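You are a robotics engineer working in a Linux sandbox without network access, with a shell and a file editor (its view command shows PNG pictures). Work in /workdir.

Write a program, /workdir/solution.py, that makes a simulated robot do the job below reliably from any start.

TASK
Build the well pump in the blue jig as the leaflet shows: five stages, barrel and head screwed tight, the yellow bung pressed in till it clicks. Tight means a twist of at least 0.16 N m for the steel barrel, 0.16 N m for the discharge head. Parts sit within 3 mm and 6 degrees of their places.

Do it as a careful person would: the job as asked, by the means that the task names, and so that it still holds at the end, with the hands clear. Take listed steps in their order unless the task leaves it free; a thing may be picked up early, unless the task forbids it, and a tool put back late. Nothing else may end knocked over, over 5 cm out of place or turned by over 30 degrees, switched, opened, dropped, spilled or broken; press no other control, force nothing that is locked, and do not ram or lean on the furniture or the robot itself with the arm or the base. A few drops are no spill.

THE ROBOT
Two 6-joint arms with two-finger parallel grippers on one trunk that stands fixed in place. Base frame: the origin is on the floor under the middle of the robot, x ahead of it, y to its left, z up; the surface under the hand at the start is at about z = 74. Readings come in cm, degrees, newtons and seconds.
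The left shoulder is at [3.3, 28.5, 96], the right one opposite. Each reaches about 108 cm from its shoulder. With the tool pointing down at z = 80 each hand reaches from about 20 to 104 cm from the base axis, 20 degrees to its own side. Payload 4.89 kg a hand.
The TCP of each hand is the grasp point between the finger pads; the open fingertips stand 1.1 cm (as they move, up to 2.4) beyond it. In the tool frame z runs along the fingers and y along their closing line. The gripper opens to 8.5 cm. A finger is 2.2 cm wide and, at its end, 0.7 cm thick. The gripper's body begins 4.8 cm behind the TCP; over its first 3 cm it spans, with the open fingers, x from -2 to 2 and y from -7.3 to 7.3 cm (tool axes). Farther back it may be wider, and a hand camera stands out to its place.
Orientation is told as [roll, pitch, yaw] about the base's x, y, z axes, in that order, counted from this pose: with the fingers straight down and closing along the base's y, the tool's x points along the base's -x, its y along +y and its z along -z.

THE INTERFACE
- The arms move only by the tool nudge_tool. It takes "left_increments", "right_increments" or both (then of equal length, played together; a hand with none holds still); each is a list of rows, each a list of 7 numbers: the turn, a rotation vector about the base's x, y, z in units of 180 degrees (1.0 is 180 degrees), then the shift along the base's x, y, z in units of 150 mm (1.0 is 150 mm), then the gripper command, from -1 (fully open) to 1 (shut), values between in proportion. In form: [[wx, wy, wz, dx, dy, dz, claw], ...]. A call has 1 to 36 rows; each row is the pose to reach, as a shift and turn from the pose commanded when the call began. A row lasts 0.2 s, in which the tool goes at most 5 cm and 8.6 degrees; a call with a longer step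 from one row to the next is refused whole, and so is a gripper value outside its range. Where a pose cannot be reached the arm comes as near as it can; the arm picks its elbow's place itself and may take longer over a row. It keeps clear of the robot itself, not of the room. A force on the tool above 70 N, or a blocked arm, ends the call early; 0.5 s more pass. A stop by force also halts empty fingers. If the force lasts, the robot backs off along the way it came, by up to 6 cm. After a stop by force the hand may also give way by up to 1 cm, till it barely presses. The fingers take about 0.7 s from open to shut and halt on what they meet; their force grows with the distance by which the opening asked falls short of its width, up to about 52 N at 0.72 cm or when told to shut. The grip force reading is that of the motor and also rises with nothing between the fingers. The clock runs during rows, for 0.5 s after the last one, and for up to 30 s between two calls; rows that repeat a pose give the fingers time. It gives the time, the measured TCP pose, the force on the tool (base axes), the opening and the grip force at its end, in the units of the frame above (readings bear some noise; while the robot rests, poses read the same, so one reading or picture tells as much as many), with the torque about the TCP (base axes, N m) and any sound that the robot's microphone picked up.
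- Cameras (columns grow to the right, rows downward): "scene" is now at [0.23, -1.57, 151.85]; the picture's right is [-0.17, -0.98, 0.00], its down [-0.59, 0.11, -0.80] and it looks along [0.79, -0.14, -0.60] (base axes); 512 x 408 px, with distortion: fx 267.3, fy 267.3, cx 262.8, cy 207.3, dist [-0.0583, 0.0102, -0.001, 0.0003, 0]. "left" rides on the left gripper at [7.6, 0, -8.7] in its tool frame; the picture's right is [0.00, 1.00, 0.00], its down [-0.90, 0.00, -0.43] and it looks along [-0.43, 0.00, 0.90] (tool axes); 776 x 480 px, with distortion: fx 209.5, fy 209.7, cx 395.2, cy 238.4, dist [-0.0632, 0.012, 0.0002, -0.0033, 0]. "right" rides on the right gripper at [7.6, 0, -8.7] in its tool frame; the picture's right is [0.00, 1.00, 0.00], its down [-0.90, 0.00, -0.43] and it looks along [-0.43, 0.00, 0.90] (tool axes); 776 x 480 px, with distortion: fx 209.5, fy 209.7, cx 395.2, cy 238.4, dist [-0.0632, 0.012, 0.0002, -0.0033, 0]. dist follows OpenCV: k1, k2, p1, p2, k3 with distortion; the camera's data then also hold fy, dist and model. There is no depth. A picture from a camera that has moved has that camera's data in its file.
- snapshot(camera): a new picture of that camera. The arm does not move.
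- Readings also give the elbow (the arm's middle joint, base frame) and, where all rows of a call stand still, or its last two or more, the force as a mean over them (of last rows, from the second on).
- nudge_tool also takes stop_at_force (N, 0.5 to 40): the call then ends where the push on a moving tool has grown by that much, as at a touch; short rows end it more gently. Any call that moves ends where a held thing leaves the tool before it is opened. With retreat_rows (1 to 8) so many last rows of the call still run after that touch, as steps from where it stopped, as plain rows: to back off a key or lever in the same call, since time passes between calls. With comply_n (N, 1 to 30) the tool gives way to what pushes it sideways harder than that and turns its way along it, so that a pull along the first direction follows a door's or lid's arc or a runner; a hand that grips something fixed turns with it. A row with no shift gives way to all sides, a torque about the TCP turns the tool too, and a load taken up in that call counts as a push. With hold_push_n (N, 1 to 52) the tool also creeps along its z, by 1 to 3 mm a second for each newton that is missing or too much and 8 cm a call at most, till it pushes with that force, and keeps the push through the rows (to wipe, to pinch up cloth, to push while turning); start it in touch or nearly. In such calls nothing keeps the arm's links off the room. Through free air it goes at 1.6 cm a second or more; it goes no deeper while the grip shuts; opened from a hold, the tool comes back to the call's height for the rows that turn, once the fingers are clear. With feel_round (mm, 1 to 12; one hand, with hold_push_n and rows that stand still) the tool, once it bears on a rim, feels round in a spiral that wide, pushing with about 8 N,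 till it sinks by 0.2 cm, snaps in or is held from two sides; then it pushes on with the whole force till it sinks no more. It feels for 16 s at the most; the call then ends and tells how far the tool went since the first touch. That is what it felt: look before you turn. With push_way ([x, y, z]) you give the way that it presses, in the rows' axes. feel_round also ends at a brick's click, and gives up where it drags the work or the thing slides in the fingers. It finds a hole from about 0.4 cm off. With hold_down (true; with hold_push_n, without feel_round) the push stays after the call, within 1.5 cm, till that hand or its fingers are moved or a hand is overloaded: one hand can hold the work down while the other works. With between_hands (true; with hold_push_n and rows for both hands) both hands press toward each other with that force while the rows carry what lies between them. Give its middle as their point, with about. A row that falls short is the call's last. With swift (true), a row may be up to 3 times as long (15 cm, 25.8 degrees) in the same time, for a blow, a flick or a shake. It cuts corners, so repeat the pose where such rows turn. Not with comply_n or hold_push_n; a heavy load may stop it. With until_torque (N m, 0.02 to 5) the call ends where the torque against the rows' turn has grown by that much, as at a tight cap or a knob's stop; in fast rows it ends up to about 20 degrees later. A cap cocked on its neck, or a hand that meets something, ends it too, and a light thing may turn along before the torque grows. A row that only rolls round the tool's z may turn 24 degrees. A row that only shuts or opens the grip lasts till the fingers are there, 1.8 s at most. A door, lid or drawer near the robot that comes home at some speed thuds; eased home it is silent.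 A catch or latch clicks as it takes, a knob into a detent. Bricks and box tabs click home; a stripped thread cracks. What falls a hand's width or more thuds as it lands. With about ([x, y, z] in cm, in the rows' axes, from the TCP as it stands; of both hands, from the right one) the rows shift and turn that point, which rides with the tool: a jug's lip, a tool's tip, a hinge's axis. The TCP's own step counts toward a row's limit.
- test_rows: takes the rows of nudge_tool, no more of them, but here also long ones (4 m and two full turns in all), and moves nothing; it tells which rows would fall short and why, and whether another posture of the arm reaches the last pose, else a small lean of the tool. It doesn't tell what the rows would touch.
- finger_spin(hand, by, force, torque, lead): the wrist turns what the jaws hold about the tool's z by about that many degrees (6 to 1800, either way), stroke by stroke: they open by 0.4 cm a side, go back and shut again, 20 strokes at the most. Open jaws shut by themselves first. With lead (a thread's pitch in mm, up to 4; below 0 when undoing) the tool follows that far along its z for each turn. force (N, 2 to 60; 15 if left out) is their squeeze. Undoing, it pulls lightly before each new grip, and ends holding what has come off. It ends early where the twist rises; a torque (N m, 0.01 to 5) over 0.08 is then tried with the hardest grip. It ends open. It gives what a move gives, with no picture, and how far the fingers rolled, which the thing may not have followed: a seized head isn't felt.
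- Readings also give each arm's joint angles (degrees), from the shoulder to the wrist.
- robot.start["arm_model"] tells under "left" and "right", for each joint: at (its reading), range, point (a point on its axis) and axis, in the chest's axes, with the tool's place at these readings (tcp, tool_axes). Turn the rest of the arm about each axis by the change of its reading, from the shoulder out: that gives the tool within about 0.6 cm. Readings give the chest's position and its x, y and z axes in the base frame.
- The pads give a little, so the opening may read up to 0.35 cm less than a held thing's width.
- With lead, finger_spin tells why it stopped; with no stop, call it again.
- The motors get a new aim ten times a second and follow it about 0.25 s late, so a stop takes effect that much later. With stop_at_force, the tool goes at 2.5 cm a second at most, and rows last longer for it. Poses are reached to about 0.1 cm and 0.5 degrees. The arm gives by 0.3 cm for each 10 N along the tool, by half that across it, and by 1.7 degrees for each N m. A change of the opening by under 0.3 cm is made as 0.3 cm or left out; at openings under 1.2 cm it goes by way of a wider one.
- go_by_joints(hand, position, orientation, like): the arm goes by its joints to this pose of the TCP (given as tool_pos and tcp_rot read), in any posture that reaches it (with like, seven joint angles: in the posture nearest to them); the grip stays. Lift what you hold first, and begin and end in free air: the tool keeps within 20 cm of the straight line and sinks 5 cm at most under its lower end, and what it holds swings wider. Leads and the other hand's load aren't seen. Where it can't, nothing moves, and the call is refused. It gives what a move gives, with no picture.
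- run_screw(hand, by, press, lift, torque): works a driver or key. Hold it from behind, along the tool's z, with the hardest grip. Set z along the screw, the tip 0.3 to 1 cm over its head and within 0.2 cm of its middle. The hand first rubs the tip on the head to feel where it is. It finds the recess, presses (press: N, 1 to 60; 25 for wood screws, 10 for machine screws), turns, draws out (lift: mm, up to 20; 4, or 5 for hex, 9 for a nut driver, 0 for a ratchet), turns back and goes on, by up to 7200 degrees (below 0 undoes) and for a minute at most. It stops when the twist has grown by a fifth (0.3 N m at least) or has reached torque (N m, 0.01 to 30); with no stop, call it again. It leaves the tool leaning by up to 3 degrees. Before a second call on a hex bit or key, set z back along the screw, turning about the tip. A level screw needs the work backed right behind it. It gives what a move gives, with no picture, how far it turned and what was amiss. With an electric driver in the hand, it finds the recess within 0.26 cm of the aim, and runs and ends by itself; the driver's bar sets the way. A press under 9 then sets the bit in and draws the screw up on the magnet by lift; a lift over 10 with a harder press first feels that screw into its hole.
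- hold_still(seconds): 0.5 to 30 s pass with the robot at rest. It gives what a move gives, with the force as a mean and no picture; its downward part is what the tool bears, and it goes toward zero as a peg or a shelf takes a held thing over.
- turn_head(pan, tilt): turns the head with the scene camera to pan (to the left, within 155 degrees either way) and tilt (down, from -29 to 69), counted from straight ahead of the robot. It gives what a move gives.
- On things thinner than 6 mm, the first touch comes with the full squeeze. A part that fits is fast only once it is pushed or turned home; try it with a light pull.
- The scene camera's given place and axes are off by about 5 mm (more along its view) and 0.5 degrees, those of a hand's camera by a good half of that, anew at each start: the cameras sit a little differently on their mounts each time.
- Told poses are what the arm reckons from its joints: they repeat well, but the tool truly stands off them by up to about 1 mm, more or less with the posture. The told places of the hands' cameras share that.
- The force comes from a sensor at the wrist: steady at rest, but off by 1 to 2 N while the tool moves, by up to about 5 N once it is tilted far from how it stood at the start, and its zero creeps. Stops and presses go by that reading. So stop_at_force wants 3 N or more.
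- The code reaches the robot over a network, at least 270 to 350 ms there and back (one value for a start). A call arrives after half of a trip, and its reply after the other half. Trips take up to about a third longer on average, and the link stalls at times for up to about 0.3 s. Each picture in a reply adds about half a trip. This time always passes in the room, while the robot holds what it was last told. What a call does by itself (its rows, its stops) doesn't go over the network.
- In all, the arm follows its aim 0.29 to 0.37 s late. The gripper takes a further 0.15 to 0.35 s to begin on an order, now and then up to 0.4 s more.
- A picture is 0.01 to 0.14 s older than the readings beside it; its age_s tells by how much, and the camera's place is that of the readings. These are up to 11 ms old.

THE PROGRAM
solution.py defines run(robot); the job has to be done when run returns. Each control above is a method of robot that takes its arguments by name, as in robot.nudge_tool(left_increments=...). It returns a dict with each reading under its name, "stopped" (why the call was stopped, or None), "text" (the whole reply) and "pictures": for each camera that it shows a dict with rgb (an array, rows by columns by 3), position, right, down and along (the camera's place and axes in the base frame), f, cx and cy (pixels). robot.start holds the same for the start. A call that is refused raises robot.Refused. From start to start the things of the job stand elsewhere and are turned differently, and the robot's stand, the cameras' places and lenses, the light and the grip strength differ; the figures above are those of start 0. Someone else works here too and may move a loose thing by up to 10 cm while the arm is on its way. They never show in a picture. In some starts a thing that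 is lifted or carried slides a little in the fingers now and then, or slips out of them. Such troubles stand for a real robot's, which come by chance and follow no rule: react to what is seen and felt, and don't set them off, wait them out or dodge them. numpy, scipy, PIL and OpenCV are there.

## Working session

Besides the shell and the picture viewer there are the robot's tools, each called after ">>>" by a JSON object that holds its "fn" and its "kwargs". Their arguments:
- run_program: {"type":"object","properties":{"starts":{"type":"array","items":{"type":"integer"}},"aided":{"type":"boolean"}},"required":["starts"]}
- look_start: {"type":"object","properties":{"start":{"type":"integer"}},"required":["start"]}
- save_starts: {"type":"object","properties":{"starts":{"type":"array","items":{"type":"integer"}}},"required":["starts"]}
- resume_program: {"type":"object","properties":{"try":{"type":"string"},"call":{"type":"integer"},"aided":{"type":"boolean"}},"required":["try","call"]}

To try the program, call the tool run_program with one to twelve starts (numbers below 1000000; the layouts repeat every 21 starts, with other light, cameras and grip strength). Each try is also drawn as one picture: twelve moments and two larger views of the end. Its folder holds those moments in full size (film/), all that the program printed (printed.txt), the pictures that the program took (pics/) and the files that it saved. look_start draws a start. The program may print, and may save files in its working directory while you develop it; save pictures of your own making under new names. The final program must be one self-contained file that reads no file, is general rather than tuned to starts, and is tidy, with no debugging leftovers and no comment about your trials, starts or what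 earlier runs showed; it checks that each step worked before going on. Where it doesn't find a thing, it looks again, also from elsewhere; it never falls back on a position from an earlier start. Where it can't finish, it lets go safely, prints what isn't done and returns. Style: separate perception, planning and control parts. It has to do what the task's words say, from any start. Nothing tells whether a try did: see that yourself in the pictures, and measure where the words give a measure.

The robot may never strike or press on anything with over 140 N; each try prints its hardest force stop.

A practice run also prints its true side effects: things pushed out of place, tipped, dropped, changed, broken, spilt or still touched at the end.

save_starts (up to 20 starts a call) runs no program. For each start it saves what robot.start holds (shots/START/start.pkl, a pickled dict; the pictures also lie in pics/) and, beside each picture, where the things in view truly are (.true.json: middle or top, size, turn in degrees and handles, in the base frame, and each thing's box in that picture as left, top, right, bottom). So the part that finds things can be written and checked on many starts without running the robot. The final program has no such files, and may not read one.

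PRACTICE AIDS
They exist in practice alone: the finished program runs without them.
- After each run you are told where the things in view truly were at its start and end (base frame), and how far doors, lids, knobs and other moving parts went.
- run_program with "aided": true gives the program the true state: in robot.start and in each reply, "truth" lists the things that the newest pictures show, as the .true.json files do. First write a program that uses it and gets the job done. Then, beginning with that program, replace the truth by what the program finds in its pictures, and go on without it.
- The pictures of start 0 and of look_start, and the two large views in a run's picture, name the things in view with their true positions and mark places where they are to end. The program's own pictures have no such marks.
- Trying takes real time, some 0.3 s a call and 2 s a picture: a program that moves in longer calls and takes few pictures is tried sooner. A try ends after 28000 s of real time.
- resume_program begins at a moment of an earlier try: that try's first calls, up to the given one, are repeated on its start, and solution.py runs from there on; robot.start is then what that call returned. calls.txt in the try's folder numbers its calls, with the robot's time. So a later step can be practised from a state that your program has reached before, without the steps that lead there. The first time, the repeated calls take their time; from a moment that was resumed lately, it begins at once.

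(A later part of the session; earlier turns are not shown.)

```bash
cd /workdir; cat src/a_base* src/b_shapes* src/e_plan*
```

```text
"""Builds the well pump in the blue jig.

Units are cm, degrees and newtons; places are in the robot's base frame.
The file has five parts: geometry, the parts' shapes, perception, planning and control.
"""
import copy
import itertools
import math
from dataclasses import dataclass, field, replace
from functools import cached_property, lru_cache

import cv2
import numpy as np
from scipy import ndimage
from scipy.spatial import ConvexHull, cKDTree
from scipy.spatial.transform import Rotation

# ======================================================================================
# Geometry
# ======================================================================================

UP = np.array([0.0, 0.0, 1.0])
LEVEL = np.array([1.0, 1.0, 0.0])
TOOL_DOWN = np.diag([-1.0, 1.0, -1.0])


class Trouble(Exception):
    """A step that could not be done."""


class Dropped(Trouble):
    """A part has left the fingers of an arm."""

    def __init__(self, arm):
        super().__init__(f"the {arm.load.kind.name} has slipped out of the fingers")
        self.arm = arm


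def unit(v):
    return v / np.linalg.norm(v, axis=-1, keepdims=True)


def wrap(angle, period=360.0):
    return (angle + period / 2) % period - period / 2


def heading(azimuth):
    a = np.radians(azimuth)
    return np.stack([np.cos(a), np.sin(a), np.zeros_like(a)], -1)


def azimuth_of(v):
    return math.degrees(math.atan2(v[1], v[0]))


def cross(a, b):
    return np.array([a[1] * b[2] - a[2] * b[1], a[2] * b[0] - a[0] * b[2], a[0] * b[1] - a[1] * b[0]])


def turn(axis, angle):
    """The matrix of a turn about an axis."""
    return cv2.Rodrigues(unit(np.asarray(axis, float)) * math.radians(angle))[0]


def turn_vector(rot):
    return Rotation.from_matrix(rot).as_rotvec(degrees=True)


def from_turn_vector(vector):
    return cv2.Rodrigues(np.radians(np.asarray(vector, float)))[0]


def angle_about(a, b, axis):
    return math.degrees(math.atan2(cross(a, b) @ axis, a @ b - (a @ axis) * (b @ axis)))


def leaning(azimuth, lean):
    """Tool axes: fingers down, leaning so that they point toward the azimuth, camera on top."""
    return turn(UP, azimuth) @ turn([0, 1, 0], -lean) @ turn(UP, 180) @ TOOL_DOWN


@dataclass(frozen=True)
class Pose:
    """A place and three axes (the columns of rot)."""
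    pos: np.ndarray
    rot: np.ndarray = field(default_factory=lambda: np.eye(3))

    def __matmul__(self, other):
        return Pose(self.apply(other.pos), self.rot @ other.rot)

    def apply(self, points):
        return np.asarray(points) @ self.rot.T + self.pos

    def inverse(self):
        return Pose(-self.rot.T @ self.pos, self.rot.T)

    def shifted(self, shift):
        return Pose(self.pos + shift, self.rot)

    def turned(self, rot, about):
        return Pose(about + rot @ (self.pos - about), rot @ self.rot)

    def spun(self, angle):
        """The pose turned about its own z."""
        return Pose(self.pos, self.rot @ turn(UP, angle))

    @property
    def axis(self):
        return self.rot[:, 2]

    @property
    def yaw(self):
        return azimuth_of(self.rot[:, 0])

    @property
    def tilt(self):
        return math.degrees(math.acos(np.clip(self.axis[2], -1, 1)))


def line(start, goal, step=3.0, swing=7.0):
    """Evenly spaced poses from the start, which is left out, to the goal."""
    shift, spin = goal.pos - start.pos, turn_vector(goal.rot @ start.rot.T)
    count = max(1, math.ceil(max(np.linalg.norm(shift) / step, np.linalg.norm(spin) / swing)))
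    return [Pose(start.pos + shift * k / count, from_turn_vector(spin * k / count) @ start.rot)
            for k in range(1, count + 1)]


def upright(place, yaw=0.0):
    return Pose(np.asarray(place, float), turn(UP, yaw))


def on_side(middle, azimuth, length):
    """The pose of a round thing that lies with its top toward the azimuth; its x points down."""
    axis = heading(azimuth)
    return Pose(middle - axis * length / 2, np.column_stack([-UP, cross(axis, -UP), axis]))
# ======================================================================================
# Shapes of the gripper and of the work
# ======================================================================================

BENCH = 74.0
PAD_HALF_WIDTH = 1.1


def tip_length(gap):
    """How far the fingertips stand beyond the TCP at this opening."""
    return float(np.interp(gap, [0, 1.5, 3.3, 4.4, 5.5, 6.0, 7.0, 8.5], [2.36, 2.38, 2.27, 2.14, 1.95, 1.84, 1.54, 1.03]))


def slab(half_width, section):
    """Corners of a solid that has this (y, z) section and reaches half_width to either side in x."""
    return np.array([[side * half_width, y, z] for side in (-1, 1) for y, z in section])


def gripper_solids(gap):
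    """Convex solids, by their corners in tool axes, that cover the fingers and the palm."""
    pad, tip = gap / 2, tip_length(gap)
    solids = [slab(2.0, [(-2.4, -4.8), (2.4, -4.8), (4.2, -7.5), (4.2, -9.0), (-4.2, -9.0), (-4.2, -7.5)])]
    for mirror in ([1, 1, 1], [1, -1, 1]):
        solids.append(slab(PAD_HALF_WIDTH, [(pad, tip), (pad + 0.75, tip), (pad + 1.4, tip - 3.9), (pad, tip - 3.9)]) * mirror)
        solids.append(slab(1.95, [(pad + 0.2, tip - 3.9), (pad + 2.9, tip - 3.9), (7.3, -9.0), (0.5, -8.0)]) * mirror)
    return solids


def pads(gap):
    return gripper_solids(gap)[1::2]


def block(low, high):
    return np.array([[x, y, z] for x in (low[0], high[0]) for y in (low[1], high[1]) for z in (low[2], high[2])])


WRIST_SOLIDS = [np.vstack([block((6.6, -1.5, -11.8), (10.0, 1.5, -8.4)), block((3.0, -1.5, -14.0), (5.0, 1.5, -11.5))]),
                block((-5.5, -3.0, -13.0), (0.0, 3.0, -9.0)),
                np.vstack([heading(np.arange(0, 360, 45.0)) * 4.3 + UP * z for z in (-10.3, -17.0)])]


def rectangle(half_x, half_y, height):
    return np.array([[half_x, half_y, height], [-half_x, half_y, height],
                     [-half_x, -half_y, height], [half_x, -half_y, height]])


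def cylinder_points(radius, height):
    ring = heading(np.linspace(0, 360, int(8 + 8 * radius), endpoint=False)) * radius
    walls = [ring + UP * z for z in np.linspace(0, height, int(height / 1.2) + 2)]
    return np.vstack(walls + [ring[::2] / 2 + UP * height])


RED, GREEN, BLUE = np.eye(3)
JIG_PLATE, JIG_FLOOR, JIG_POCKET, JIG_WALL = (5.13, 6.15), 0.8, 2.93, 1.0
POCKET_FLOOR, POCKET_DEPTH = BENCH + 1.0, 1.0
FOOT_HALF, FOOT_HEIGHT = 2.83, 1.0
HEAD_HALF = 2.25
BRONZE = ("brass", "grey", "black")


@dataclass(frozen=True, eq=False)
class Kind:
    """A round part, standing upright; heights count from its foot.

    profile: (radius, height of its top) of the cylinders that it is stacked from; bore: the radius of a wide hole.
    cues: rings (colour class, radius, height, least share) by which it is found.
    edges: circles (radius, height, colour mix that falls outward, side) by which it is measured;
    a side of "far" or "near" keeps only the arc that is on the silhouette.
    grip: the fingers' opening on it, the height of the pads' lowest corners and how far these stay behind its axis.
    flats: the angle between the faces that the pads lie on, or zero where they take a round wall.
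    lean: how far the fingers lean from upright when they hold it. colours: the colour classes that it shows.
    """
    name: str
    count: int
    profile: tuple
    cues: tuple = ()
    edges: tuple = ()
    grip: tuple = (0.0, 0.0, 0.0)
    bore: float = 0.0
    flats: float = 0.0
    lean: float = 35.0
    colours: tuple = ("grey", "black")

    @cached_property
    def radius(self):
        return max(radius for radius, _ in self.profile)

    @property
    def height(self):
        return self.profile[-1][1]

    @property
    def grip_width(self):
        return self.grip[0]

    @property
    def is_long(self):
        return self.height > 10.0

    @property
    def is_flat(self):
        return self.height < self.radius

    @property
    def tips(self):
        """The tilts at which it may be put down, best first; a flat part settles on its foot from a slant."""
        return (0.0, 30.0, 55.0, 90.0, 180.0) if self.is_flat else (0.0, 90.0, 180.0)

    @cached_property
    def rims(self):
        """Points on the lower and the upper rim of each cylinder."""
        ring, feet = heading(np.arange(0, 360, 18.0)), (0.0, *(top for _, top in self.profile))
        return np.array([np.vstack([ring * radius + UP * foot, ring * radius + UP * top])
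                         for (radius, top), foot in zip(self.profile, feet)])

    @cached_property
    def flip(self):
        """The part turned end for end, in its own axes."""
        return Pose(UP * self.height, turn([1, 0, 0], 180))

    @cached_property
    def rests(self):
        """The tilts at which it can lie by itself: on a side of its section's hull, with its bulk over that side."""
        section = self.rims[:, [0, 10, 20, 30]][..., [0, 2]]
        bulk = np.average(section.mean(1), 0, np.ptp(section[..., 0], axis=1) ** 2 * np.ptp(section[..., 1], axis=1))
        corners = section.reshape(-1, 2)[ConvexHull(section.reshape(-1, 2)).vertices]
        return sorted({round(math.degrees(math.acos(unit(b - a)[0]))) for a, b in zip(corners, np.roll(corners, -1, 0))
                       if min((bulk - a) @ unit(b - a), (b - bulk) @ unit(b - a)) > 0.04 * self.height + 0.1})

    def resting(self, rot, place):
        """The pose with these axes in which it touches the bench's level, with its middle over the place."""
        foot = (place - rot[:, 2] * self.height / 2) * LEVEL
        return Pose(foot + UP * (BENCH - (self.rims @ rot[2]).min()), rot)


HOUSING = Kind("suction housing", 1, ((3.9, 0.2), (3.0, 1.0), (2.76, 5.0), (2.3, 5.2)),
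               (("grey", 1.9, 5.2, 0.8), ("thing", 2.5, 5.0, 0.8), ("thing", 2.4, 1.0, 0.8), ("bench", 5.0, 2.0, 0.5)),
               ((2.76, 5.0, RED, ""), (1.11, 5.2, -RED, "")), (5.5, 2.2, 0.6))
BAND = Kind("strainer band", 1, ((3.0, 2.0),),
            (("thing", 2.9, 2.0, 0.55), ("bench", 1.7, 1.2, 0.7), ("bench", 3.9, 1.2, 0.6)),
            ((3.0, 2.0, RED, ""), (2.77, 2.0, -RED, "")), (6.0, 0.25, 0.5), bore=2.77)
IMPELLER = Kind("impeller", 5, ((2.2, 0.85), (0.8, 1.6)),
                (("pale", 1.7, 0.85, 0.85), ("bench", 3.0, 0.6, 0.6), ("shade", 0.2, 1.6, 0.4)),
                ((2.21, 0.85, RED, ""), (1.18, 0.85, -RED, ""), (0.8, 1.6, RED, "")),
                (4.4, 0.12, 0.22), colours=("grey",))
DIFFUSER = Kind("diffuser", 5, ((2.75, 1.7), (2.45, 1.95)),
                (("black", 2.3, 1.8, 0.8), ("black", 1.5, 1.7, 0.8), ("bench", 3.7, 1.0, 0.6)),
                ((2.75, 1.7, RED - GREEN, "far"), (2.75, 0.0, RED - GREEN, "near"), (0.9, 1.25, 2 * GREEN - RED, "")),
                (5.5, 0.2, 0.4), colours=("black",))
BUSH = Kind("bronze bush", 1, ((0.75, 1.4),),
            (("warm", 0.58, 1.4, 0.7), ("shade", 0.1, 1.4, 0.4), ("bench", 1.6, 0.8, 0.75)),
            ((0.69, 1.4, RED, ""), (0.45, 1.4, -RED, "")), (1.5, 0.3, 0.35), colours=BRONZE)
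SEAT = Kind("valve seat", 1, ((2.75, 1.2), (1.05, 2.0)),
            (("blue", 2.2, 1.2, 0.85), ("bench", 3.6, 0.7, 0.6)),
            ((2.74, 1.2, BLUE - RED, "far"), (2.72, 1.2, BLUE, "near"), (1.67, 1.2, -BLUE, ""), (0.77, 2.0, -BLUE, "")),
            (5.5, 0.15, 0.35), colours=("blue",))
POPPET = Kind("valve poppet", 1, ((2.0, 0.4), (1.35, 1.9)),
              (("red", 1.6, 0.5, 0.85), ("red", 0.6, 1.9, 0.85), ("bench", 2.9, 0.6, 0.6)),
              ((2.0, 0.4, RED - GREEN, "far"), (2.0, 0.0, RED - GREEN, "near"), (1.25, 1.9, RED, "")),
              (2.7, 0.65, 0.4), colours=("red", "black"))
SPRING = Kind("valve spring", 1, ((1.65, 1.7),),
              (("thing", 1.57, 0.9, 0.45), ("bench", 0.6, 0.9, 0.7), ("bench", 2.6, 0.9, 0.7)),
              ((1.65, 1.65, RED, "far"), (1.65, 0.1, RED, "near"), (1.48, 1.65, -RED, "near"), (1.48, 0.1, -RED, "far")),
              (3.3, 0.15, 0.35), bore=1.48)
HEAD = Kind("discharge head", 1, ((2.75, 1.1), (3.0, 2.15), (2.35, 4.3)),
            (("warm", 1.8, 4.3, 0.8), ("brass", 2.7, 2.2, 0.5), ("shade", 0.8, 4.3, 0.7), ("bench", 4.2, 2.0, 0.5)),
            ((1.38, 4.3, -RED, ""), (3.0, 2.15, RED - GREEN, "far")), (4.5, 2.75, 0.55), flats=45.0, colours=BRONZE)
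BUNG = Kind("yellow bung", 1, ((1.38, 0.55), (1.85, 0.78), (1.0, 2.0)),
            (("brass", 1.4, 0.8, 0.85), ("brass", 0.4, 2.0, 0.85), ("bench", 2.7, 0.8, 0.6)),
            ((1.84, 0.76, RED - BLUE, "far"), (1.84, 0.76, RED, "near"), (0.97, 2.0, RED, "")),
            (2.0, 0.9, 0.35), colours=("brass",))
SHAFT = Kind("pump shaft", 1, ((0.82, 4.0), (0.54, 12.4), (0.38, 14.0)), (), ((0.32, 14.0, RED, ""),), (1.0, 7.5, 0.6))
BARREL = Kind("steel barrel", 1, ((3.0, 12.2),), (), ((3.0, 12.2, RED, ""), (2.8, 12.2, -RED, "")),
              (6.0, 8.7, 0.55), bore=2.8, lean=42.0)
STAND = Kind("shaft stand", 1, ((3.3, 3.0),),
             (("pale", 1.7, 3.0, 0.7), ("pale", 2.2, 3.0, 0.7), ("bench", 4.3, 2.0, 0.5)))
JIG = Kind("jig", 1, ((8.0, 1.8),), (("blue", 4.7, 0.8, 0.85), ("blue", 2.0, 0.8, 0.85), ("bench", 8.6, 0.5, 0.45)))
LOOSE_KINDS = (SEAT, POPPET, BUNG, DIFFUSER, IMPELLER, HEAD, HOUSING, STAND, BARREL, BAND, SPRING, BUSH)
REVERSIBLE = (BARREL, BAND, BUSH, SPRING)
SHAFT_IN_STAND = 0.4


@dataclass(eq=False)
class Thing:
    """A thing on the bench; the pose is that of its foot, with z along its axis.

    either_way: its ends look alike, and nothing is known yet of which is its foot.
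    tumbled: it has fallen anyhow, and is known by its silhouette alone.
    """
    kind: Kind
    pose: Pose
    score: float = 1.0
    either_way: bool = False
    tumbled: bool = False

    @property
    def middle(self):
        return self.pose.apply(UP * self.kind.height / 2)

    @property
    def standing(self):
        return self.pose.tilt < 1.0 and not self.tumbled

    @property
    def top(self):
        return self.solid()[:, 2].max()

    def surface(self):
        return self.pose.apply(cylinder_points(self.kind.radius, self.kind.height))

    def solid(self):
        ring = heading(np.arange(0, 360, 30.0)) * self.kind.radius * 1.03
        return self.pose.apply(np.vstack([ring, ring + UP * self.kind.height]))

    def distance(self, other):
        """The level distance between the two things' axes."""
        mine, theirs = (t.pose.apply(UP * np.linspace(0.1, 0.9, 9)[:, None] * t.kind.height) for t in (self, other))
        return np.linalg.norm((mine[:, None] - theirs)[..., :2], axis=-1).min()


@dataclass(frozen=True)
class Step:
    """A picture of the leaflet.

    seat: the height of the part's foot over the pocket's floor when it is home.
    guide: the part of the pump by which it is aimed. push: the hardest push that it may need.
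    key: the angle after which its square or hexagon fits again.
    catch: how far over its seat it first meets its thread or its snap.
    tight_below: the height of its foot below which a push fit has it, so that it must not be pulled.
    """
    kind: Kind
    seat: float
    guide: Kind
    push: float = 8.0
    key: float = 0.0
< truncated lines 371-441 >
... = 0.0
        self.faces = hand_faces(round(gap, 1)) + ([ConvexHull(load.solid()).equations] if load else [])
        self.corners = np.vstack(WRIST_SOLIDS + gripper_solids(gap)[::2] + ([load.solid()] if load else []))

    def at(self, pose):
        """The least distance; far below zero where the pose is out of reach."""
        joints = self.kin.solve(pose)
        if self.kin.strain(joints) > self.most_strain:
            return -10.0
        near = pose.inverse().apply(self.obstacles[np.linalg.norm(self.obstacles - pose.pos, axis=1) < 22])
        room = [distance_to(faces, near) for faces in self.faces]
        links = np.vstack([self.kin.chain(joints)[1], pose.pos - 20 * pose.axis])
        for a, b in zip(links, links[1:]):
            along = np.clip((self.obstacles - a) @ (b - a) / ((b - a) @ (b - a)), 0, 1)
            room.append(np.linalg.norm(self.obstacles - a - along[:, None] * (b - a), axis=1).min() - ARM_RADIUS)
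        return min(*room, links[:, 2].min() - ARM_RADIUS - BENCH, pose.apply(self.corners)[:, 2].min() - BENCH)

    def along(self, poses):
        least = 10.0
        for pose in poses:
            least = min(least, self.at(pose))
            if least < -5:
                break
        return least

    def carrying_height(self, pose, needed):
        """The least height of the tool, over the same place, at which it has about the needed room."""
        lowest = pose.shifted(UP * (BENCH + CARRYING_HEIGHT - pose.apply(self.load.solid())[:, 2].min()))
        costs = []
        for rise in np.arange(0.0, 30.0, 0.75):
            lack = max(needed - self.at(lowest.shifted(UP * rise)), 0.0)
            costs.append((rise + 20.0 * lack, lowest.pos[2] + rise))
            if not lack:
                break
        return min(costs)[1]

    def low_route(self, start, goal, bow):
        """Poses, on a way bowed sideways so far, that keep the load close over the bench and over what stands on it."""
        poses = [start] + self.kin.swing(start, goal, 2.0)
        index, aside = np.arange(len(poses)), cross(UP, unit((goal.pos - start.pos) * LEVEL))
        poses = [pose.shifted(aside * bow * math.sin(math.pi * k / index[-1])) for k, pose in enumerate(poses)]
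        needed = np.minimum(2.0, np.minimum(self.at(start) + 0.4 * index, self.at(goal) + 0.4 * index[::-1]) - 0.4)
        heights = np.array([start.pos[2], *map(self.carrying_height, poses[1:-1], needed[1:]), goal.pos[2]])
        ramped = np.max(heights - 1.5 * np.maximum(np.abs(index - index[:, None]) - 1, 0), 1)
        corners = [start, *(pose.shifted(UP * (z - pose.pos[2])) for pose, z in zip(poses, ramped)), goal]
        rows = [row for a, b in zip(corners, corners[1:]) for row in line(a, b, 2.6, 8.1)]
        return rows if self.along(rows) > min(needed.min(), 0.8) else None

    def lowest_route(self, start, goal):
        """The low route that goes round what is tall rather than over it, or None if none is clear."""
        options = []
        for bow in (0.0, 5.0, -5.0, 10.0, -10.0):
            rows = self.low_route(start, goal, bow)
            if rows:
                options.append((np.mean([row.pos[2] for row in rows]) + 0.25 * abs(bow), rows))
                if options[-1][0] < max(start.pos[2], goal.pos[2]) + 1.5:
                    break
        return min(options, key=lambda option: option[0])[1] if options else None

    def route(self, start, goal):
        """Legs, each a list of poses, from start to goal: up, across and down, as low as is safe."""
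        self.most_strain = 1.0 + max(self.kin.strain(self.kin.solve(pose)) for pose in (start, goal))
        low = self.load and np.linalg.norm((goal.pos - start.pos)[:2]) > 1.0 and self.lowest_route(start, goal)
        if low:
            return [low]
        needed = min(2.5, self.at(start) - 0.2, self.at(goal) - 0.2)
        options = []
        for height in (0.0, 83.0, 86.0, 90.0, 95.0, 100.0, 106.0, 112.0):
            up, down = self.kin.raised(start, height), self.kin.raised(goal, height)
            legs = [line(start, up), self.kin.swing(up, down), line(down, goal)]
            room = min(self.along(legs[0] + legs[2]), self.along(legs[1]) - (1.0 if len(legs[1]) > 3 else 0.0))
            legs = [leg for leg, a, b in zip(legs, (start, None, down), (up, None, goal))
                    if a is None or np.linalg.norm(a.pos - b.pos) > 0.01]
            if room >= needed:
                return legs
            options.append((room, legs))
        room, legs = max(options, key=lambda option: option[0])
        if room < min(needed, 0.0) - 0.5:
            raise Trouble("no free way for the arm")
        return legs


def held_as(kind, lean, height, inset, camera_under):
    """The load when the thing is upright and the pads' lowest corners are at that height, inset behind its axis."""
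    rot = leaning(0.0, lean)
    corner = rot @ np.array([-PAD_HALF_WIDTH, 0.0, tip_length(kind.grip_width)])
    tool = Pose(np.array([-inset, 0.0, height]) - corner, rot).spun(180.0 * camera_under)
    return Load(kind, tool.inverse(), kind.grip_width)


def column(pose, height, step=2.0):
    """Poses from that height above the pose down to it."""
    return [pose.shifted(UP * h) for h in np.linspace(height, 0, math.ceil(abs(height) / step) + 1)]


@dataclass
class Grasp:
    """A way to take a thing; frame is the load's frame in the thing's axes, where the two differ."""
    hand: str
    thing: Thing
    load: Load
    cost: float
    frame: Pose = Pose(np.zeros(3))

    @property
    def tool(self):
        return self.load.tool_for(self.thing.pose @ self.frame)

    @property
    def lowest(self):
        """How low the fingertips come, open or shut."""
        gaps, tool = (self.load.kind.grip_width, self.load.opening), self.tool
        return min(tool.apply(pad)[:, 2].min() for gap in gaps for pad in pads(gap))

    def approach(self, scene):
        """From how far above the fingers come down on the thing."""
        return max(self.thing.top, scene.pump_top() * scene.is_in_pump(self.thing)) + 1.0 - self.lowest


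def upright_grasps(hand, kin, thing, for_fitting):
    """The ways to hold an upright thing; for fitting, the camera has to look down on it."""
    kind, outward = thing.kind, kin.outward(thing.middle)
    _, height, inset = kind.grip
    styles = [(0.0, kind.lean, False), (1.4, kind.lean + 7.0, False), (3.0, kind.lean + 15.0, False)]
    if not for_fitting:
        styles += [(2.0, 20.0, False), (3.0, 8.0, False), (3.0, 15.0, True), (4.0, 35.0, True)]
    for cost, lean, camera_under in styles:
        load = held_as(kind, lean, height, min(inset * max(35.0 / lean, 1.0), 1.0), camera_under)
        for azimuth in np.arange(0.0, 360.0, kind.flats or 8.0) + (thing.pose.yaw if kind.flats else outward):
            swing = wrap(kin.inward * (azimuth - outward))
            if camera_under or abs(swing) > 14:
                turned = replace(load, in_tool=load.in_tool.spun(thing.pose.yaw - azimuth))
                yield Grasp(hand, thing, turned, cost + 0.015 * abs(swing - 38))


def wall_holds(kind, height, lean, camera_under):
    """The holds on a thing's wall that keep it off the palm, the deepest first."""
    palm, _, _, _, _, *wrist = hand_faces(kind.grip_width)
    for depth in (1.55, 1.0, 0.55):
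        load = held_as(kind, lean, height, 2 * PAD_HALF_WIDTH * math.cos(math.radians(lean)) - depth, camera_under)
        if min(distance_to(faces, Thing(kind, load.in_tool).surface()) for faces in (palm, *wrist)) > 0.5:
            yield load


def wall_grasps(hand, kin, thing):
    """The ways to hold a thing by its wall however it lies: from either end, with the pads about level."""
    kind, floor = thing.kind, thing.pose.apply(thing.kind.rims)[..., 2].min()
    styles = ((0.0, 60.0, False), (0.5, 66.0, False), (0.5, 53.0, False), (1.5, 50.0, True), (1.0, 35.0, False),
              (1.5, 35.0, True), (2.0, 15.0, False))
    for end, (cost, lean, camera_under) in itertools.product((Pose(np.zeros(3)), kind.flip), styles):
        head_first = end is kind.flip and not thing.either_way
        height = kind.height / 2 - 1.2 if kind.is_long else 0.3 if head_first else kind.grip[1]
        loads = [replace(load.flipped() if head_first else load, width=2 * kind.radius)
                 for load in wall_holds(kind, height, lean, camera_under)]
        for spin in np.arange(-180.0, 180.0, 12.0) + azimuth_of(-(thing.pose @ end).rot[2]):
            frame = end.spun(spin) @ kind.flip if head_first else end.spun(spin)
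            roll = abs(math.degrees(math.asin((thing.pose @ frame).rot[2, 1])))
            for load in loads if roll < 25 else ():
                grasp = Grasp(hand, thing, load, cost + 0.08 * roll, frame)
                slant = 180 - grasp.tool.tilt
                if slant < MOST_LEAN and kin.is_handy(grasp.tool) and grasp.lowest > floor + 0.1:
                    grasp.cost += 0.06 * max(slant - 40, 0)
                    yield grasp
                    break


def possible_grasps(kins, scene, things, for_fitting):
    """The grasps on any of these things that are in reach and clear of all else, best first."""
    grasps = []
    for thing in things:
        obstacles = scene.obstacles(without=thing, with_pump=not scene.is_in_pump(thing))
        for hand, kin in kins.items():
            for grasp in upright_grasps(hand, kin, thing, for_fitting) if thing.standing else wall_grasps(hand, kin, thing):
                clearance = Clearance(kin, obstacles, grasp.load.opening)
                room = clearance.along(column(grasp.tool, grasp.approach(scene), 3.0)[::-1])
                if room > 0.0:
                    grasp.cost += 0.04 * np.linalg.norm(thing.middle - kin.base) - 4 * min(room, 1.2)
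                    grasp.cost += 2.0 * sum(len(line(grasp.tool, tool, 2.5, 20.0)) == 1 for tool in scene.missed)
                    grasps.append(grasp)
    return sorted(grasps, key=lambda grasp: grasp.cost)


def fitting_yaws(kin, scene, load, step, key):
    """(cost, yaw) of the ways in which the hand can bring its load down into the pump, best first."""
    foot = scene.jig.pose.pos * LEVEL + UP * (POCKET_FLOOR + step.seat)
    clearance = Clearance(kin, scene.obstacles(with_pump=False), load.opening)
    outward, options = kin.outward(foot), []
    yaws = np.arange(0.0, 360.0, step.key or 8.0) + (key if step.key else outward - load.way)
    for yaw in yaws:
        swing = wrap(kin.inward * (yaw + load.way - outward))
        if 14 < swing < 110:
            room = clearance.along(column(load.tool_for(upright(foot, yaw)), scene.pump_top() + 1.5 - foot[2], 6.0))
            if room > 0.2:
                options.append((0.03 * abs(swing - 38) - 3 * min(room, 1.2), float(yaw)))
    return sorted(options)


def grasp_for_fitting(kins, scene, things, step, key):
    """The best grasp after which the thing can go straight into the pump, or None."""
    options = []
    for grasp in possible_grasps(kins, scene, things, True):
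        yaws = fitting_yaws(kins[grasp.hand], scene, grasp.load, step, key)
        if yaws:
            options.append((grasp.cost + yaws[0][0], grasp))
        if len(options) >= (8 if step.key else 3):
            break
    return min(options, key=lambda option: option[0])[1] if options else None


def place_to_put(kin, scene, load, near, tip):
    """A pose on a free spot at which the hand can put its load down, tipped by that angle from standing; or None."""
    if abs(load.lean - tip) > MOST_LEAN:
        return None
    obstacles = scene.obstacles()
    clearance, others = Clearance(kin, obstacles, load.opening), cKDTree(obstacles)
    for spot in scene.free_spots(near)[:90:3]:
        for swing in sorted(np.arange(-170.0, 180.0, 15.0), key=lambda s: abs(s - 40)):
            azimuth = kin.outward(spot) + kin.inward * swing + 180.0 * (load.lean < tip)
            pose = load.kind.resting(turn(heading(azimuth + 90), tip) @ turn(UP, azimuth - load.way), spot)
            tool, surface = load.tool_for(pose), Thing(load.kind, pose).surface()
            if (kin.is_handy(tool) and min(others.query(surface)[0].min(), scene.room(surface).min()) > 2.0
                    and clearance.along(column(tool, 8.0, 4.0)[::-1]) > 0.8):
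                return pose
    return None


def grasp_for_righting(kins, scene, things):
    """The best grasp after which the thing can be stood in the open, or else be put down nearer to that; or None."""
    grasps = possible_grasps(kins, scene, things, False)
    for tip in things[0].kind.tips[:-1]:
        for grasp in [grasp for grasp in grasps if abs(grasp.load.lean - tip) < MOST_LEAN][:12]:
            if place_to_put(kins[grasp.hand], scene, grasp.load, grasp.thing.middle, tip):
                return grasp
    return None


def viewpoint(clearance, place, swing, back):
    """A clear pose with the fingertips about that far back from a place, swung inward from the line to the shoulder."""
    kin, options = clearance.kin, []
    for higher, farther, turned in itertools.product((0, 4, 8, 14), (0, 4), (0, 15, -15, 30, -30)):
        azimuth = kin.outward(place) + kin.inward * max(swing + turned, 16)
        pose = kin.raised(Pose(place + UP * higher - heading(azimuth) * (back + farther), leaning(azimuth, 35.0)), 0.0)
        options.append((clearance.at(pose), pose))
        if options[-1][0] > 2.0:
            break
    return max(options, key=lambda option: option[0])[1]


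def viewing_poses(kin, scene, grasp):
    """Poses from which to look at a thing before taking it; the housing's foot shows only from the sides."""
    thing, clearance = grasp.thing, Clearance(kin, scene.obstacles(), grasp.load.opening)
    top = thing.middle * LEVEL + UP * thing.top
    wished = np.clip(wrap(kin.inward * (azimuth_of(grasp.tool.axis) - kin.outward(top))), 18, 80)
    if thing.kind is HOUSING:
        return [viewpoint(clearance, top + UP * 5.0, swing, 8.0) for swing in (wished + (45 if wished < 40 else -30), wished)]
    return [viewpoint(clearance, top + UP * (4.5 if top[2] > BENCH + 10 else 9.0), wished, 3.0)]


def staging_pose(kin, scene, load, pose):
    """The lowest clear pose under this one, from which the hand can rise straight to it."""
    clearance = Clearance(kin, scene.obstacles(), load.width, load)
    for lower in column(pose, -25.0, 1.0)[::-1]:
        if clearance.at(lower) < 2.3:
            break
        pose = lower
    return pose


def turning_range(kin, scene, tool, axis, gap):
    """The least and the greatest angle by which the tool can go round an upright axis."""
    clearance = Clearance(kin, scene.obstacles(with_pump=False), gap)

    def farthest(way, most):
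        angles = np.arange(2.0, most, 2.0) * way
        clear = itertools.takewhile(lambda a: clearance.at(tool.turned(turn(UP, a), axis)) > 0.5, angles)
        return max(clear, key=abs, default=0.0)

    first = farthest(-kin.inward, 94.0)
    return sorted((first, farthest(kin.inward, 94.0 - abs(first))))
```

```bash
cd /workdir; sed -n 215,260p src/b_shapes*; sed -n 1,55p src/e_plan*; cat src/d_kin* src/f_arm*
```

```text
    def distance(self, other):
        """The level distance between the two things' axes."""
        mine, theirs = (t.pose.apply(UP * np.linspace(0.1, 0.9, 9)[:, None] * t.kind.height) for t in (self, other))
        return np.linalg.norm((mine[:, None] - theirs)[..., :2], axis=-1).min()


@dataclass(frozen=True)
class Step:
    """A picture of the leaflet.

    seat: the height of the part's foot over the pocket's floor when it is home.
    guide: the part of the pump by which it is aimed. push: the hardest push that it may need.
    key: the angle after which its square or hexagon fits again.
    catch: how far over its seat it first meets its thread or its snap.
    tight_below: the height of its foot below which a push fit has it, so that it must not be pulled.
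    """
    kind: Kind
    seat: float
    guide: Kind
    push: float = 8.0
    key: float = 0.0
    catch: float = 0.0
    tight_below: float = 0.0

    @property
    def entered(self):
        """The height of the part's foot when it has gone as far as a plain push takes it."""
        return POCKET_FLOOR + self.seat + self.catch


STAGE, THREAD_LENGTH, THREAD_LEAD = 1.7, 0.45, 0.15
STEPS = (Step(HOUSING, 0.0, JIG, 12.0, 90.0), Step(BAND, 1.6, HOUSING), Step(SHAFT, 1.2, HOUSING),
         *(step for k in range(5) for step in (Step(IMPELLER, 5.2 + STAGE * k, SHAFT, 34.0, 60.0, tight_below=13.1),
                                               Step(DIFFUSER, 5.0 + STAGE * k, IMPELLER, 12.0))),
         Step(BUSH, 13.6, SHAFT, 25.0, tight_below=14.6), Step(SEAT, 13.5, SHAFT, 25.0, tight_below=14.5),
         Step(POPPET, 14.7, SEAT, 12.0), Step(SPRING, 15.2, POPPET), Step(BARREL, 3.7, SEAT, 10.0, catch=THREAD_LENGTH),
         Step(HEAD, 14.8, BARREL, 10.0, catch=THREAD_LENGTH), Step(BUNG, 18.5, HEAD, 4.0, catch=0.12))
ARM_RADIUS = 7.0
CARRYING_HEIGHT = 3.0
MOST_LEAN = 68.0


@dataclass
class Load:
    """A thing in the fingers, with its pose in tool axes, measured or only guessed, and its width between the pads."""
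    kind: Kind
    in_tool: Pose
    width: float
    measured: bool = True

    @property
    def way(self):
        """The azimuth toward which the fingers point, in the thing's own axes."""
        return azimuth_of(self.in_tool.rot[2])

    @property
    def lean(self):
        """How far the fingers lean from upright when the thing stands on its foot."""
        return 180.0 - self.in_tool.tilt

    @property
    def opening(self):
        """The gap at which the fingers come to the thing and leave it."""
        return min(self.width + (2.5 if self.kind.is_long else 1.5), 8.5)

    def flipped(self):
        """The same hold, with the thing's other end counted as its foot."""
        return replace(self, in_tool=self.in_tool @ self.kind.flip)

    def tool_for(self, pose):
        return pose @ self.in_tool.inverse()

    def solid(self):
        return Thing(self.kind, self.in_tool).solid()


@lru_cache(maxsize=None)
def hand_faces(gap):
    return [ConvexHull(solid).equations for solid in gripper_solids(gap) + WRIST_SOLIDS]


def distance_to(faces, points):
    """About how near the points come to a convex solid."""
    return np.max(points @ faces[:, :3].T + faces[:, 3], 1).min(initial=10.0)


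class Clearance:
    """Tells how near an arm, its hand and its load come to the obstacles."""

    def __init__(self, kin, obstacles, gap, load=None):
        self.kin, self.obstacles, self.load = kin, obstacles, load
        self.most_strain = 0.0
# ======================================================================================
# Planning
# ======================================================================================


class Kinematics:
    """Closed-form kinematics of one arm, elbow up, with the link sizes of the robot's arm model."""
    LOW = np.array([-170.0, -60.0, 14.0, -250.0, 20.0, -172.0])
    HIGH = np.array([170.0, 110.0, 150.0, 60.0, 160.0, 172.0])

    def __init__(self, start, hand):
        self.inward = -1.0 if hand == "left" else 1.0
        model = start["arm_model"][hand]
        chest = Pose(np.array(start["chest position"]), np.array(start["chest axes"]).T)
        points = chest.apply(np.array(model["point"]))
        normal = unit(chest.rot @ np.array(model["axis"][1]))
        along_wrist = unit(chest.rot @ np.array(model["axis"][5]))
        self.base = np.array([*points[0][:2], points[1][2]])
        flat = [p - normal * ((p - self.base) @ normal) for p in points]
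        self.upper = np.linalg.norm(flat[3] - self.base)
        self.fore = np.linalg.norm(flat[4] - flat[3])
        self.side = (points[5] - self.base) @ normal
        reach = chest.apply(model["tcp"]) - points[5]
        self.wrist = abs(reach @ along_wrist)
        self.hand = math.sqrt(reach @ reach - self.wrist ** 2)

    def chain(self, q):
        """The tool's pose and the points elbow, forearm's end, wrist's side and wrist's middle."""
        ahead = heading(q[0])
        normal = cross(UP, ahead)

        def in_plane(angle):
            return UP * math.cos(math.radians(angle)) + ahead * math.sin(math.radians(angle))

        elbow = self.base + self.upper * in_plane(q[1])
        end = elbow + self.fore * in_plane(q[1] + q[2])
        link = in_plane(q[1] + q[2] + q[3])
        side = end + self.side * normal
        middle = side + self.wrist * link
        z = turn(link, -q[4]) @ normal
        x = turn(z, q[5]) @ -link
        return Pose(middle + self.hand * z, np.column_stack([x, cross(z, x), z])), np.array([elbow, end, side, middle])

    def solve(self, pose):
        """Joint angles for a tool pose; where it is too far off, those of the stretched arm."""
        z = pose.axis
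        middle = pose.pos - self.hand * z - self.base
        first = azimuth_of(middle) - math.degrees(math.asin(np.clip(self.side / math.hypot(*middle[:2]), -1, 1)))
        ahead = heading(first)
        normal = cross(UP, ahead)
        link = unit(cross(z, normal))
        end = middle - self.wrist * link
        out, high = end @ ahead, end[2]
        bend = (out ** 2 + high ** 2 - self.upper ** 2 - self.fore ** 2) / (2 * self.upper * self.fore)
        elbow = math.acos(np.clip(bend, -1, 1))
        shoulder = math.atan2(out, high) - math.atan2(self.fore * math.sin(elbow), self.upper + self.fore * math.cos(elbow))
        shoulder, elbow = math.degrees(shoulder), math.degrees(elbow)
        return np.array([first, shoulder, elbow, angle_about(UP, link, normal) - shoulder - elbow,
                         -angle_about(normal, z, link), angle_about(-link, pose.rot[:, 0], z)])

    def strain(self, q):
        """By how many degrees the joints are out of their comfortable ranges."""
        return max(0.0, *(self.LOW - q), *(q - self.HIGH))

    def swing(self, start, goal, step=4.0):
        """Poses along an even motion of the joints, each within a step of the one before."""
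        a, b = self.solve(start), self.solve(goal)
        count = 1
        while True:
            poses = [start] + [self.chain(a + (b - a) * k / count)[0] for k in range(1, count)] + [goal]
            longest = max(max(np.linalg.norm(p.pos - o.pos) / step, np.linalg.norm(turn_vector(p.rot @ o.rot.T)) / 8.0)
                          for o, p in zip(poses, poses[1:]))
            if longest <= 1:
                return poses[1:]
            count = math.ceil(count * longest)

    def outward(self, place):
        """The azimuth from the shoulder to a place."""
        return azimuth_of(place - self.base)

    def is_handy(self, pose):
        """Whether the camera's side of the hand faces far enough from outward, where the last joint's range ends."""
        return abs(wrap(azimuth_of(pose.rot[:, 0]) - self.outward(pose.pos))) > 14.0

    def raised(self, pose, height):
        """The pose lifted to at least that height, and drawn toward the shoulder as far as the reach needs."""
        lifted = pose.shifted(UP * max(0.0, height - pose.pos[2]))
        for back in np.arange(0, 25, 1.0):
            drawn = lifted.shifted(-back * heading(self.outward(pose.pos)))
            if not self.strain(self.solve(drawn)):
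                return drawn
        return lifted
# ======================================================================================
# Control
# ======================================================================================


class Arm:
    """One arm with its hand and camera. Rows count from the commanded pose, of which it keeps book as `aim`."""
    MAX_ROWS = 36
    FULL_GAP = 8.5

    def __init__(self, robot, hand):
        self.robot, self.hand = robot, hand
        self.reply = robot.start
        self.kin = Kinematics(robot.start, hand)
        self.aim = self.measured
        self.claw = -1.0
        self.mount = np.zeros(6)
        self.load = None
        self.clicks = 0

    @property
    def measured(self):
        rot = Rotation.from_euler("xyz", self.reply[self.hand + "_tcp_rot"], degrees=True).as_matrix()
        return Pose(np.array(self.reply[self.hand + "_tool_pos"], float), rot @ TOOL_DOWN)

    @property
    def part(self):
        """The pose of what the hand holds."""
        return self.measured @ self.load.in_tool

    @property
    def gap(self):
        return self.reply[self.hand + "_finger_gap"]

    @property
    def force(self):
        return np.array(self.reply[self.hand + "_wrist_force"], float)

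    @property
    def torque(self):
        return np.array(self.reply[self.hand + "_torque"], float)

    def twist(self, axis):
        """The torque on the tool, in N m, about the upright line through a point."""
        return self.torque[2] + cross((self.measured.pos - axis) / 100, self.force)[2]

    def _take(self, reply):
        self.reply = reply
        self.clicks += any(row.startswith("heard") and ("snap" in row or "click" in row) for row in reply["text"].split("\n"))
        if self.load and ("left the tool" in (reply.get("stopped") or "") or self.gap < self.load.width - 0.6):
            self.aim = self.measured
            raise Dropped(self)

    def play(self, poses, then_shut=False, **options):
        """Runs the poses as rows. Returns why the motion stopped, or None."""
        for first in range(0, len(poses), self.MAX_ROWS):
            batch = poses[first:first + self.MAX_ROWS]
            rows = [[*map(float, turn_vector(p.rot @ self.aim.rot.T) / 180),
                     *map(float, (p.pos - self.aim.pos) / 15), self.claw] for p in batch]
            if then_shut and first + self.MAX_ROWS >= len(poses):
                self.claw = rows[-1][-1] = 1.0
            self._take(self.robot.nudge_tool(**{self.hand + "_increments": rows}, **options))
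            stopped = self.reply["stopped"]
            self.aim = self.measured if stopped or "hold_push_n" in options else batch[-1]
            if stopped:
                return stopped
        return None

    def move(self, goal, step=2.0, swing=6.0):
        """A straight move through free air."""
        self.follow(line(self.aim, goal, step, swing))

    def follow(self, poses):
        stopped = self.play(poses)
        if stopped:
            raise Trouble(f"the {self.hand} arm was {stopped}")

    def feel(self, goal, step=0.15, force=4.0):
        """A slow straight move that ends at a touch. Returns whether it touched."""
        return bool(self.play(line(self.aim, goal, step, 2.0), stop_at_force=force))

    def rest(self, seconds=0.5):
        self._take(self.robot.hold_still(seconds=seconds))
        self.aim = self.measured

    def open_on_the_way(self, gap):
        self.claw = float(np.clip(1 - 2 * gap / self.FULL_GAP, -1, 1))

    def set_gap(self, gap):
        self.open_on_the_way(gap)
        self.play([self.aim])

    def change_grip(self, gap, poses):
        """Opens the fingers, goes through the poses and shuts them again."""
        self.open_on_the_way(gap)
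        self.play([self.aim, *poses, poses[-1], poses[-1]], then_shut=True)

    def look(self):
        self.rest()
        picture = self.robot.snapshot(camera=self.hand)["pictures"][self.hand]
        return View(picture, self.measured, self.gap, self.mount)
```

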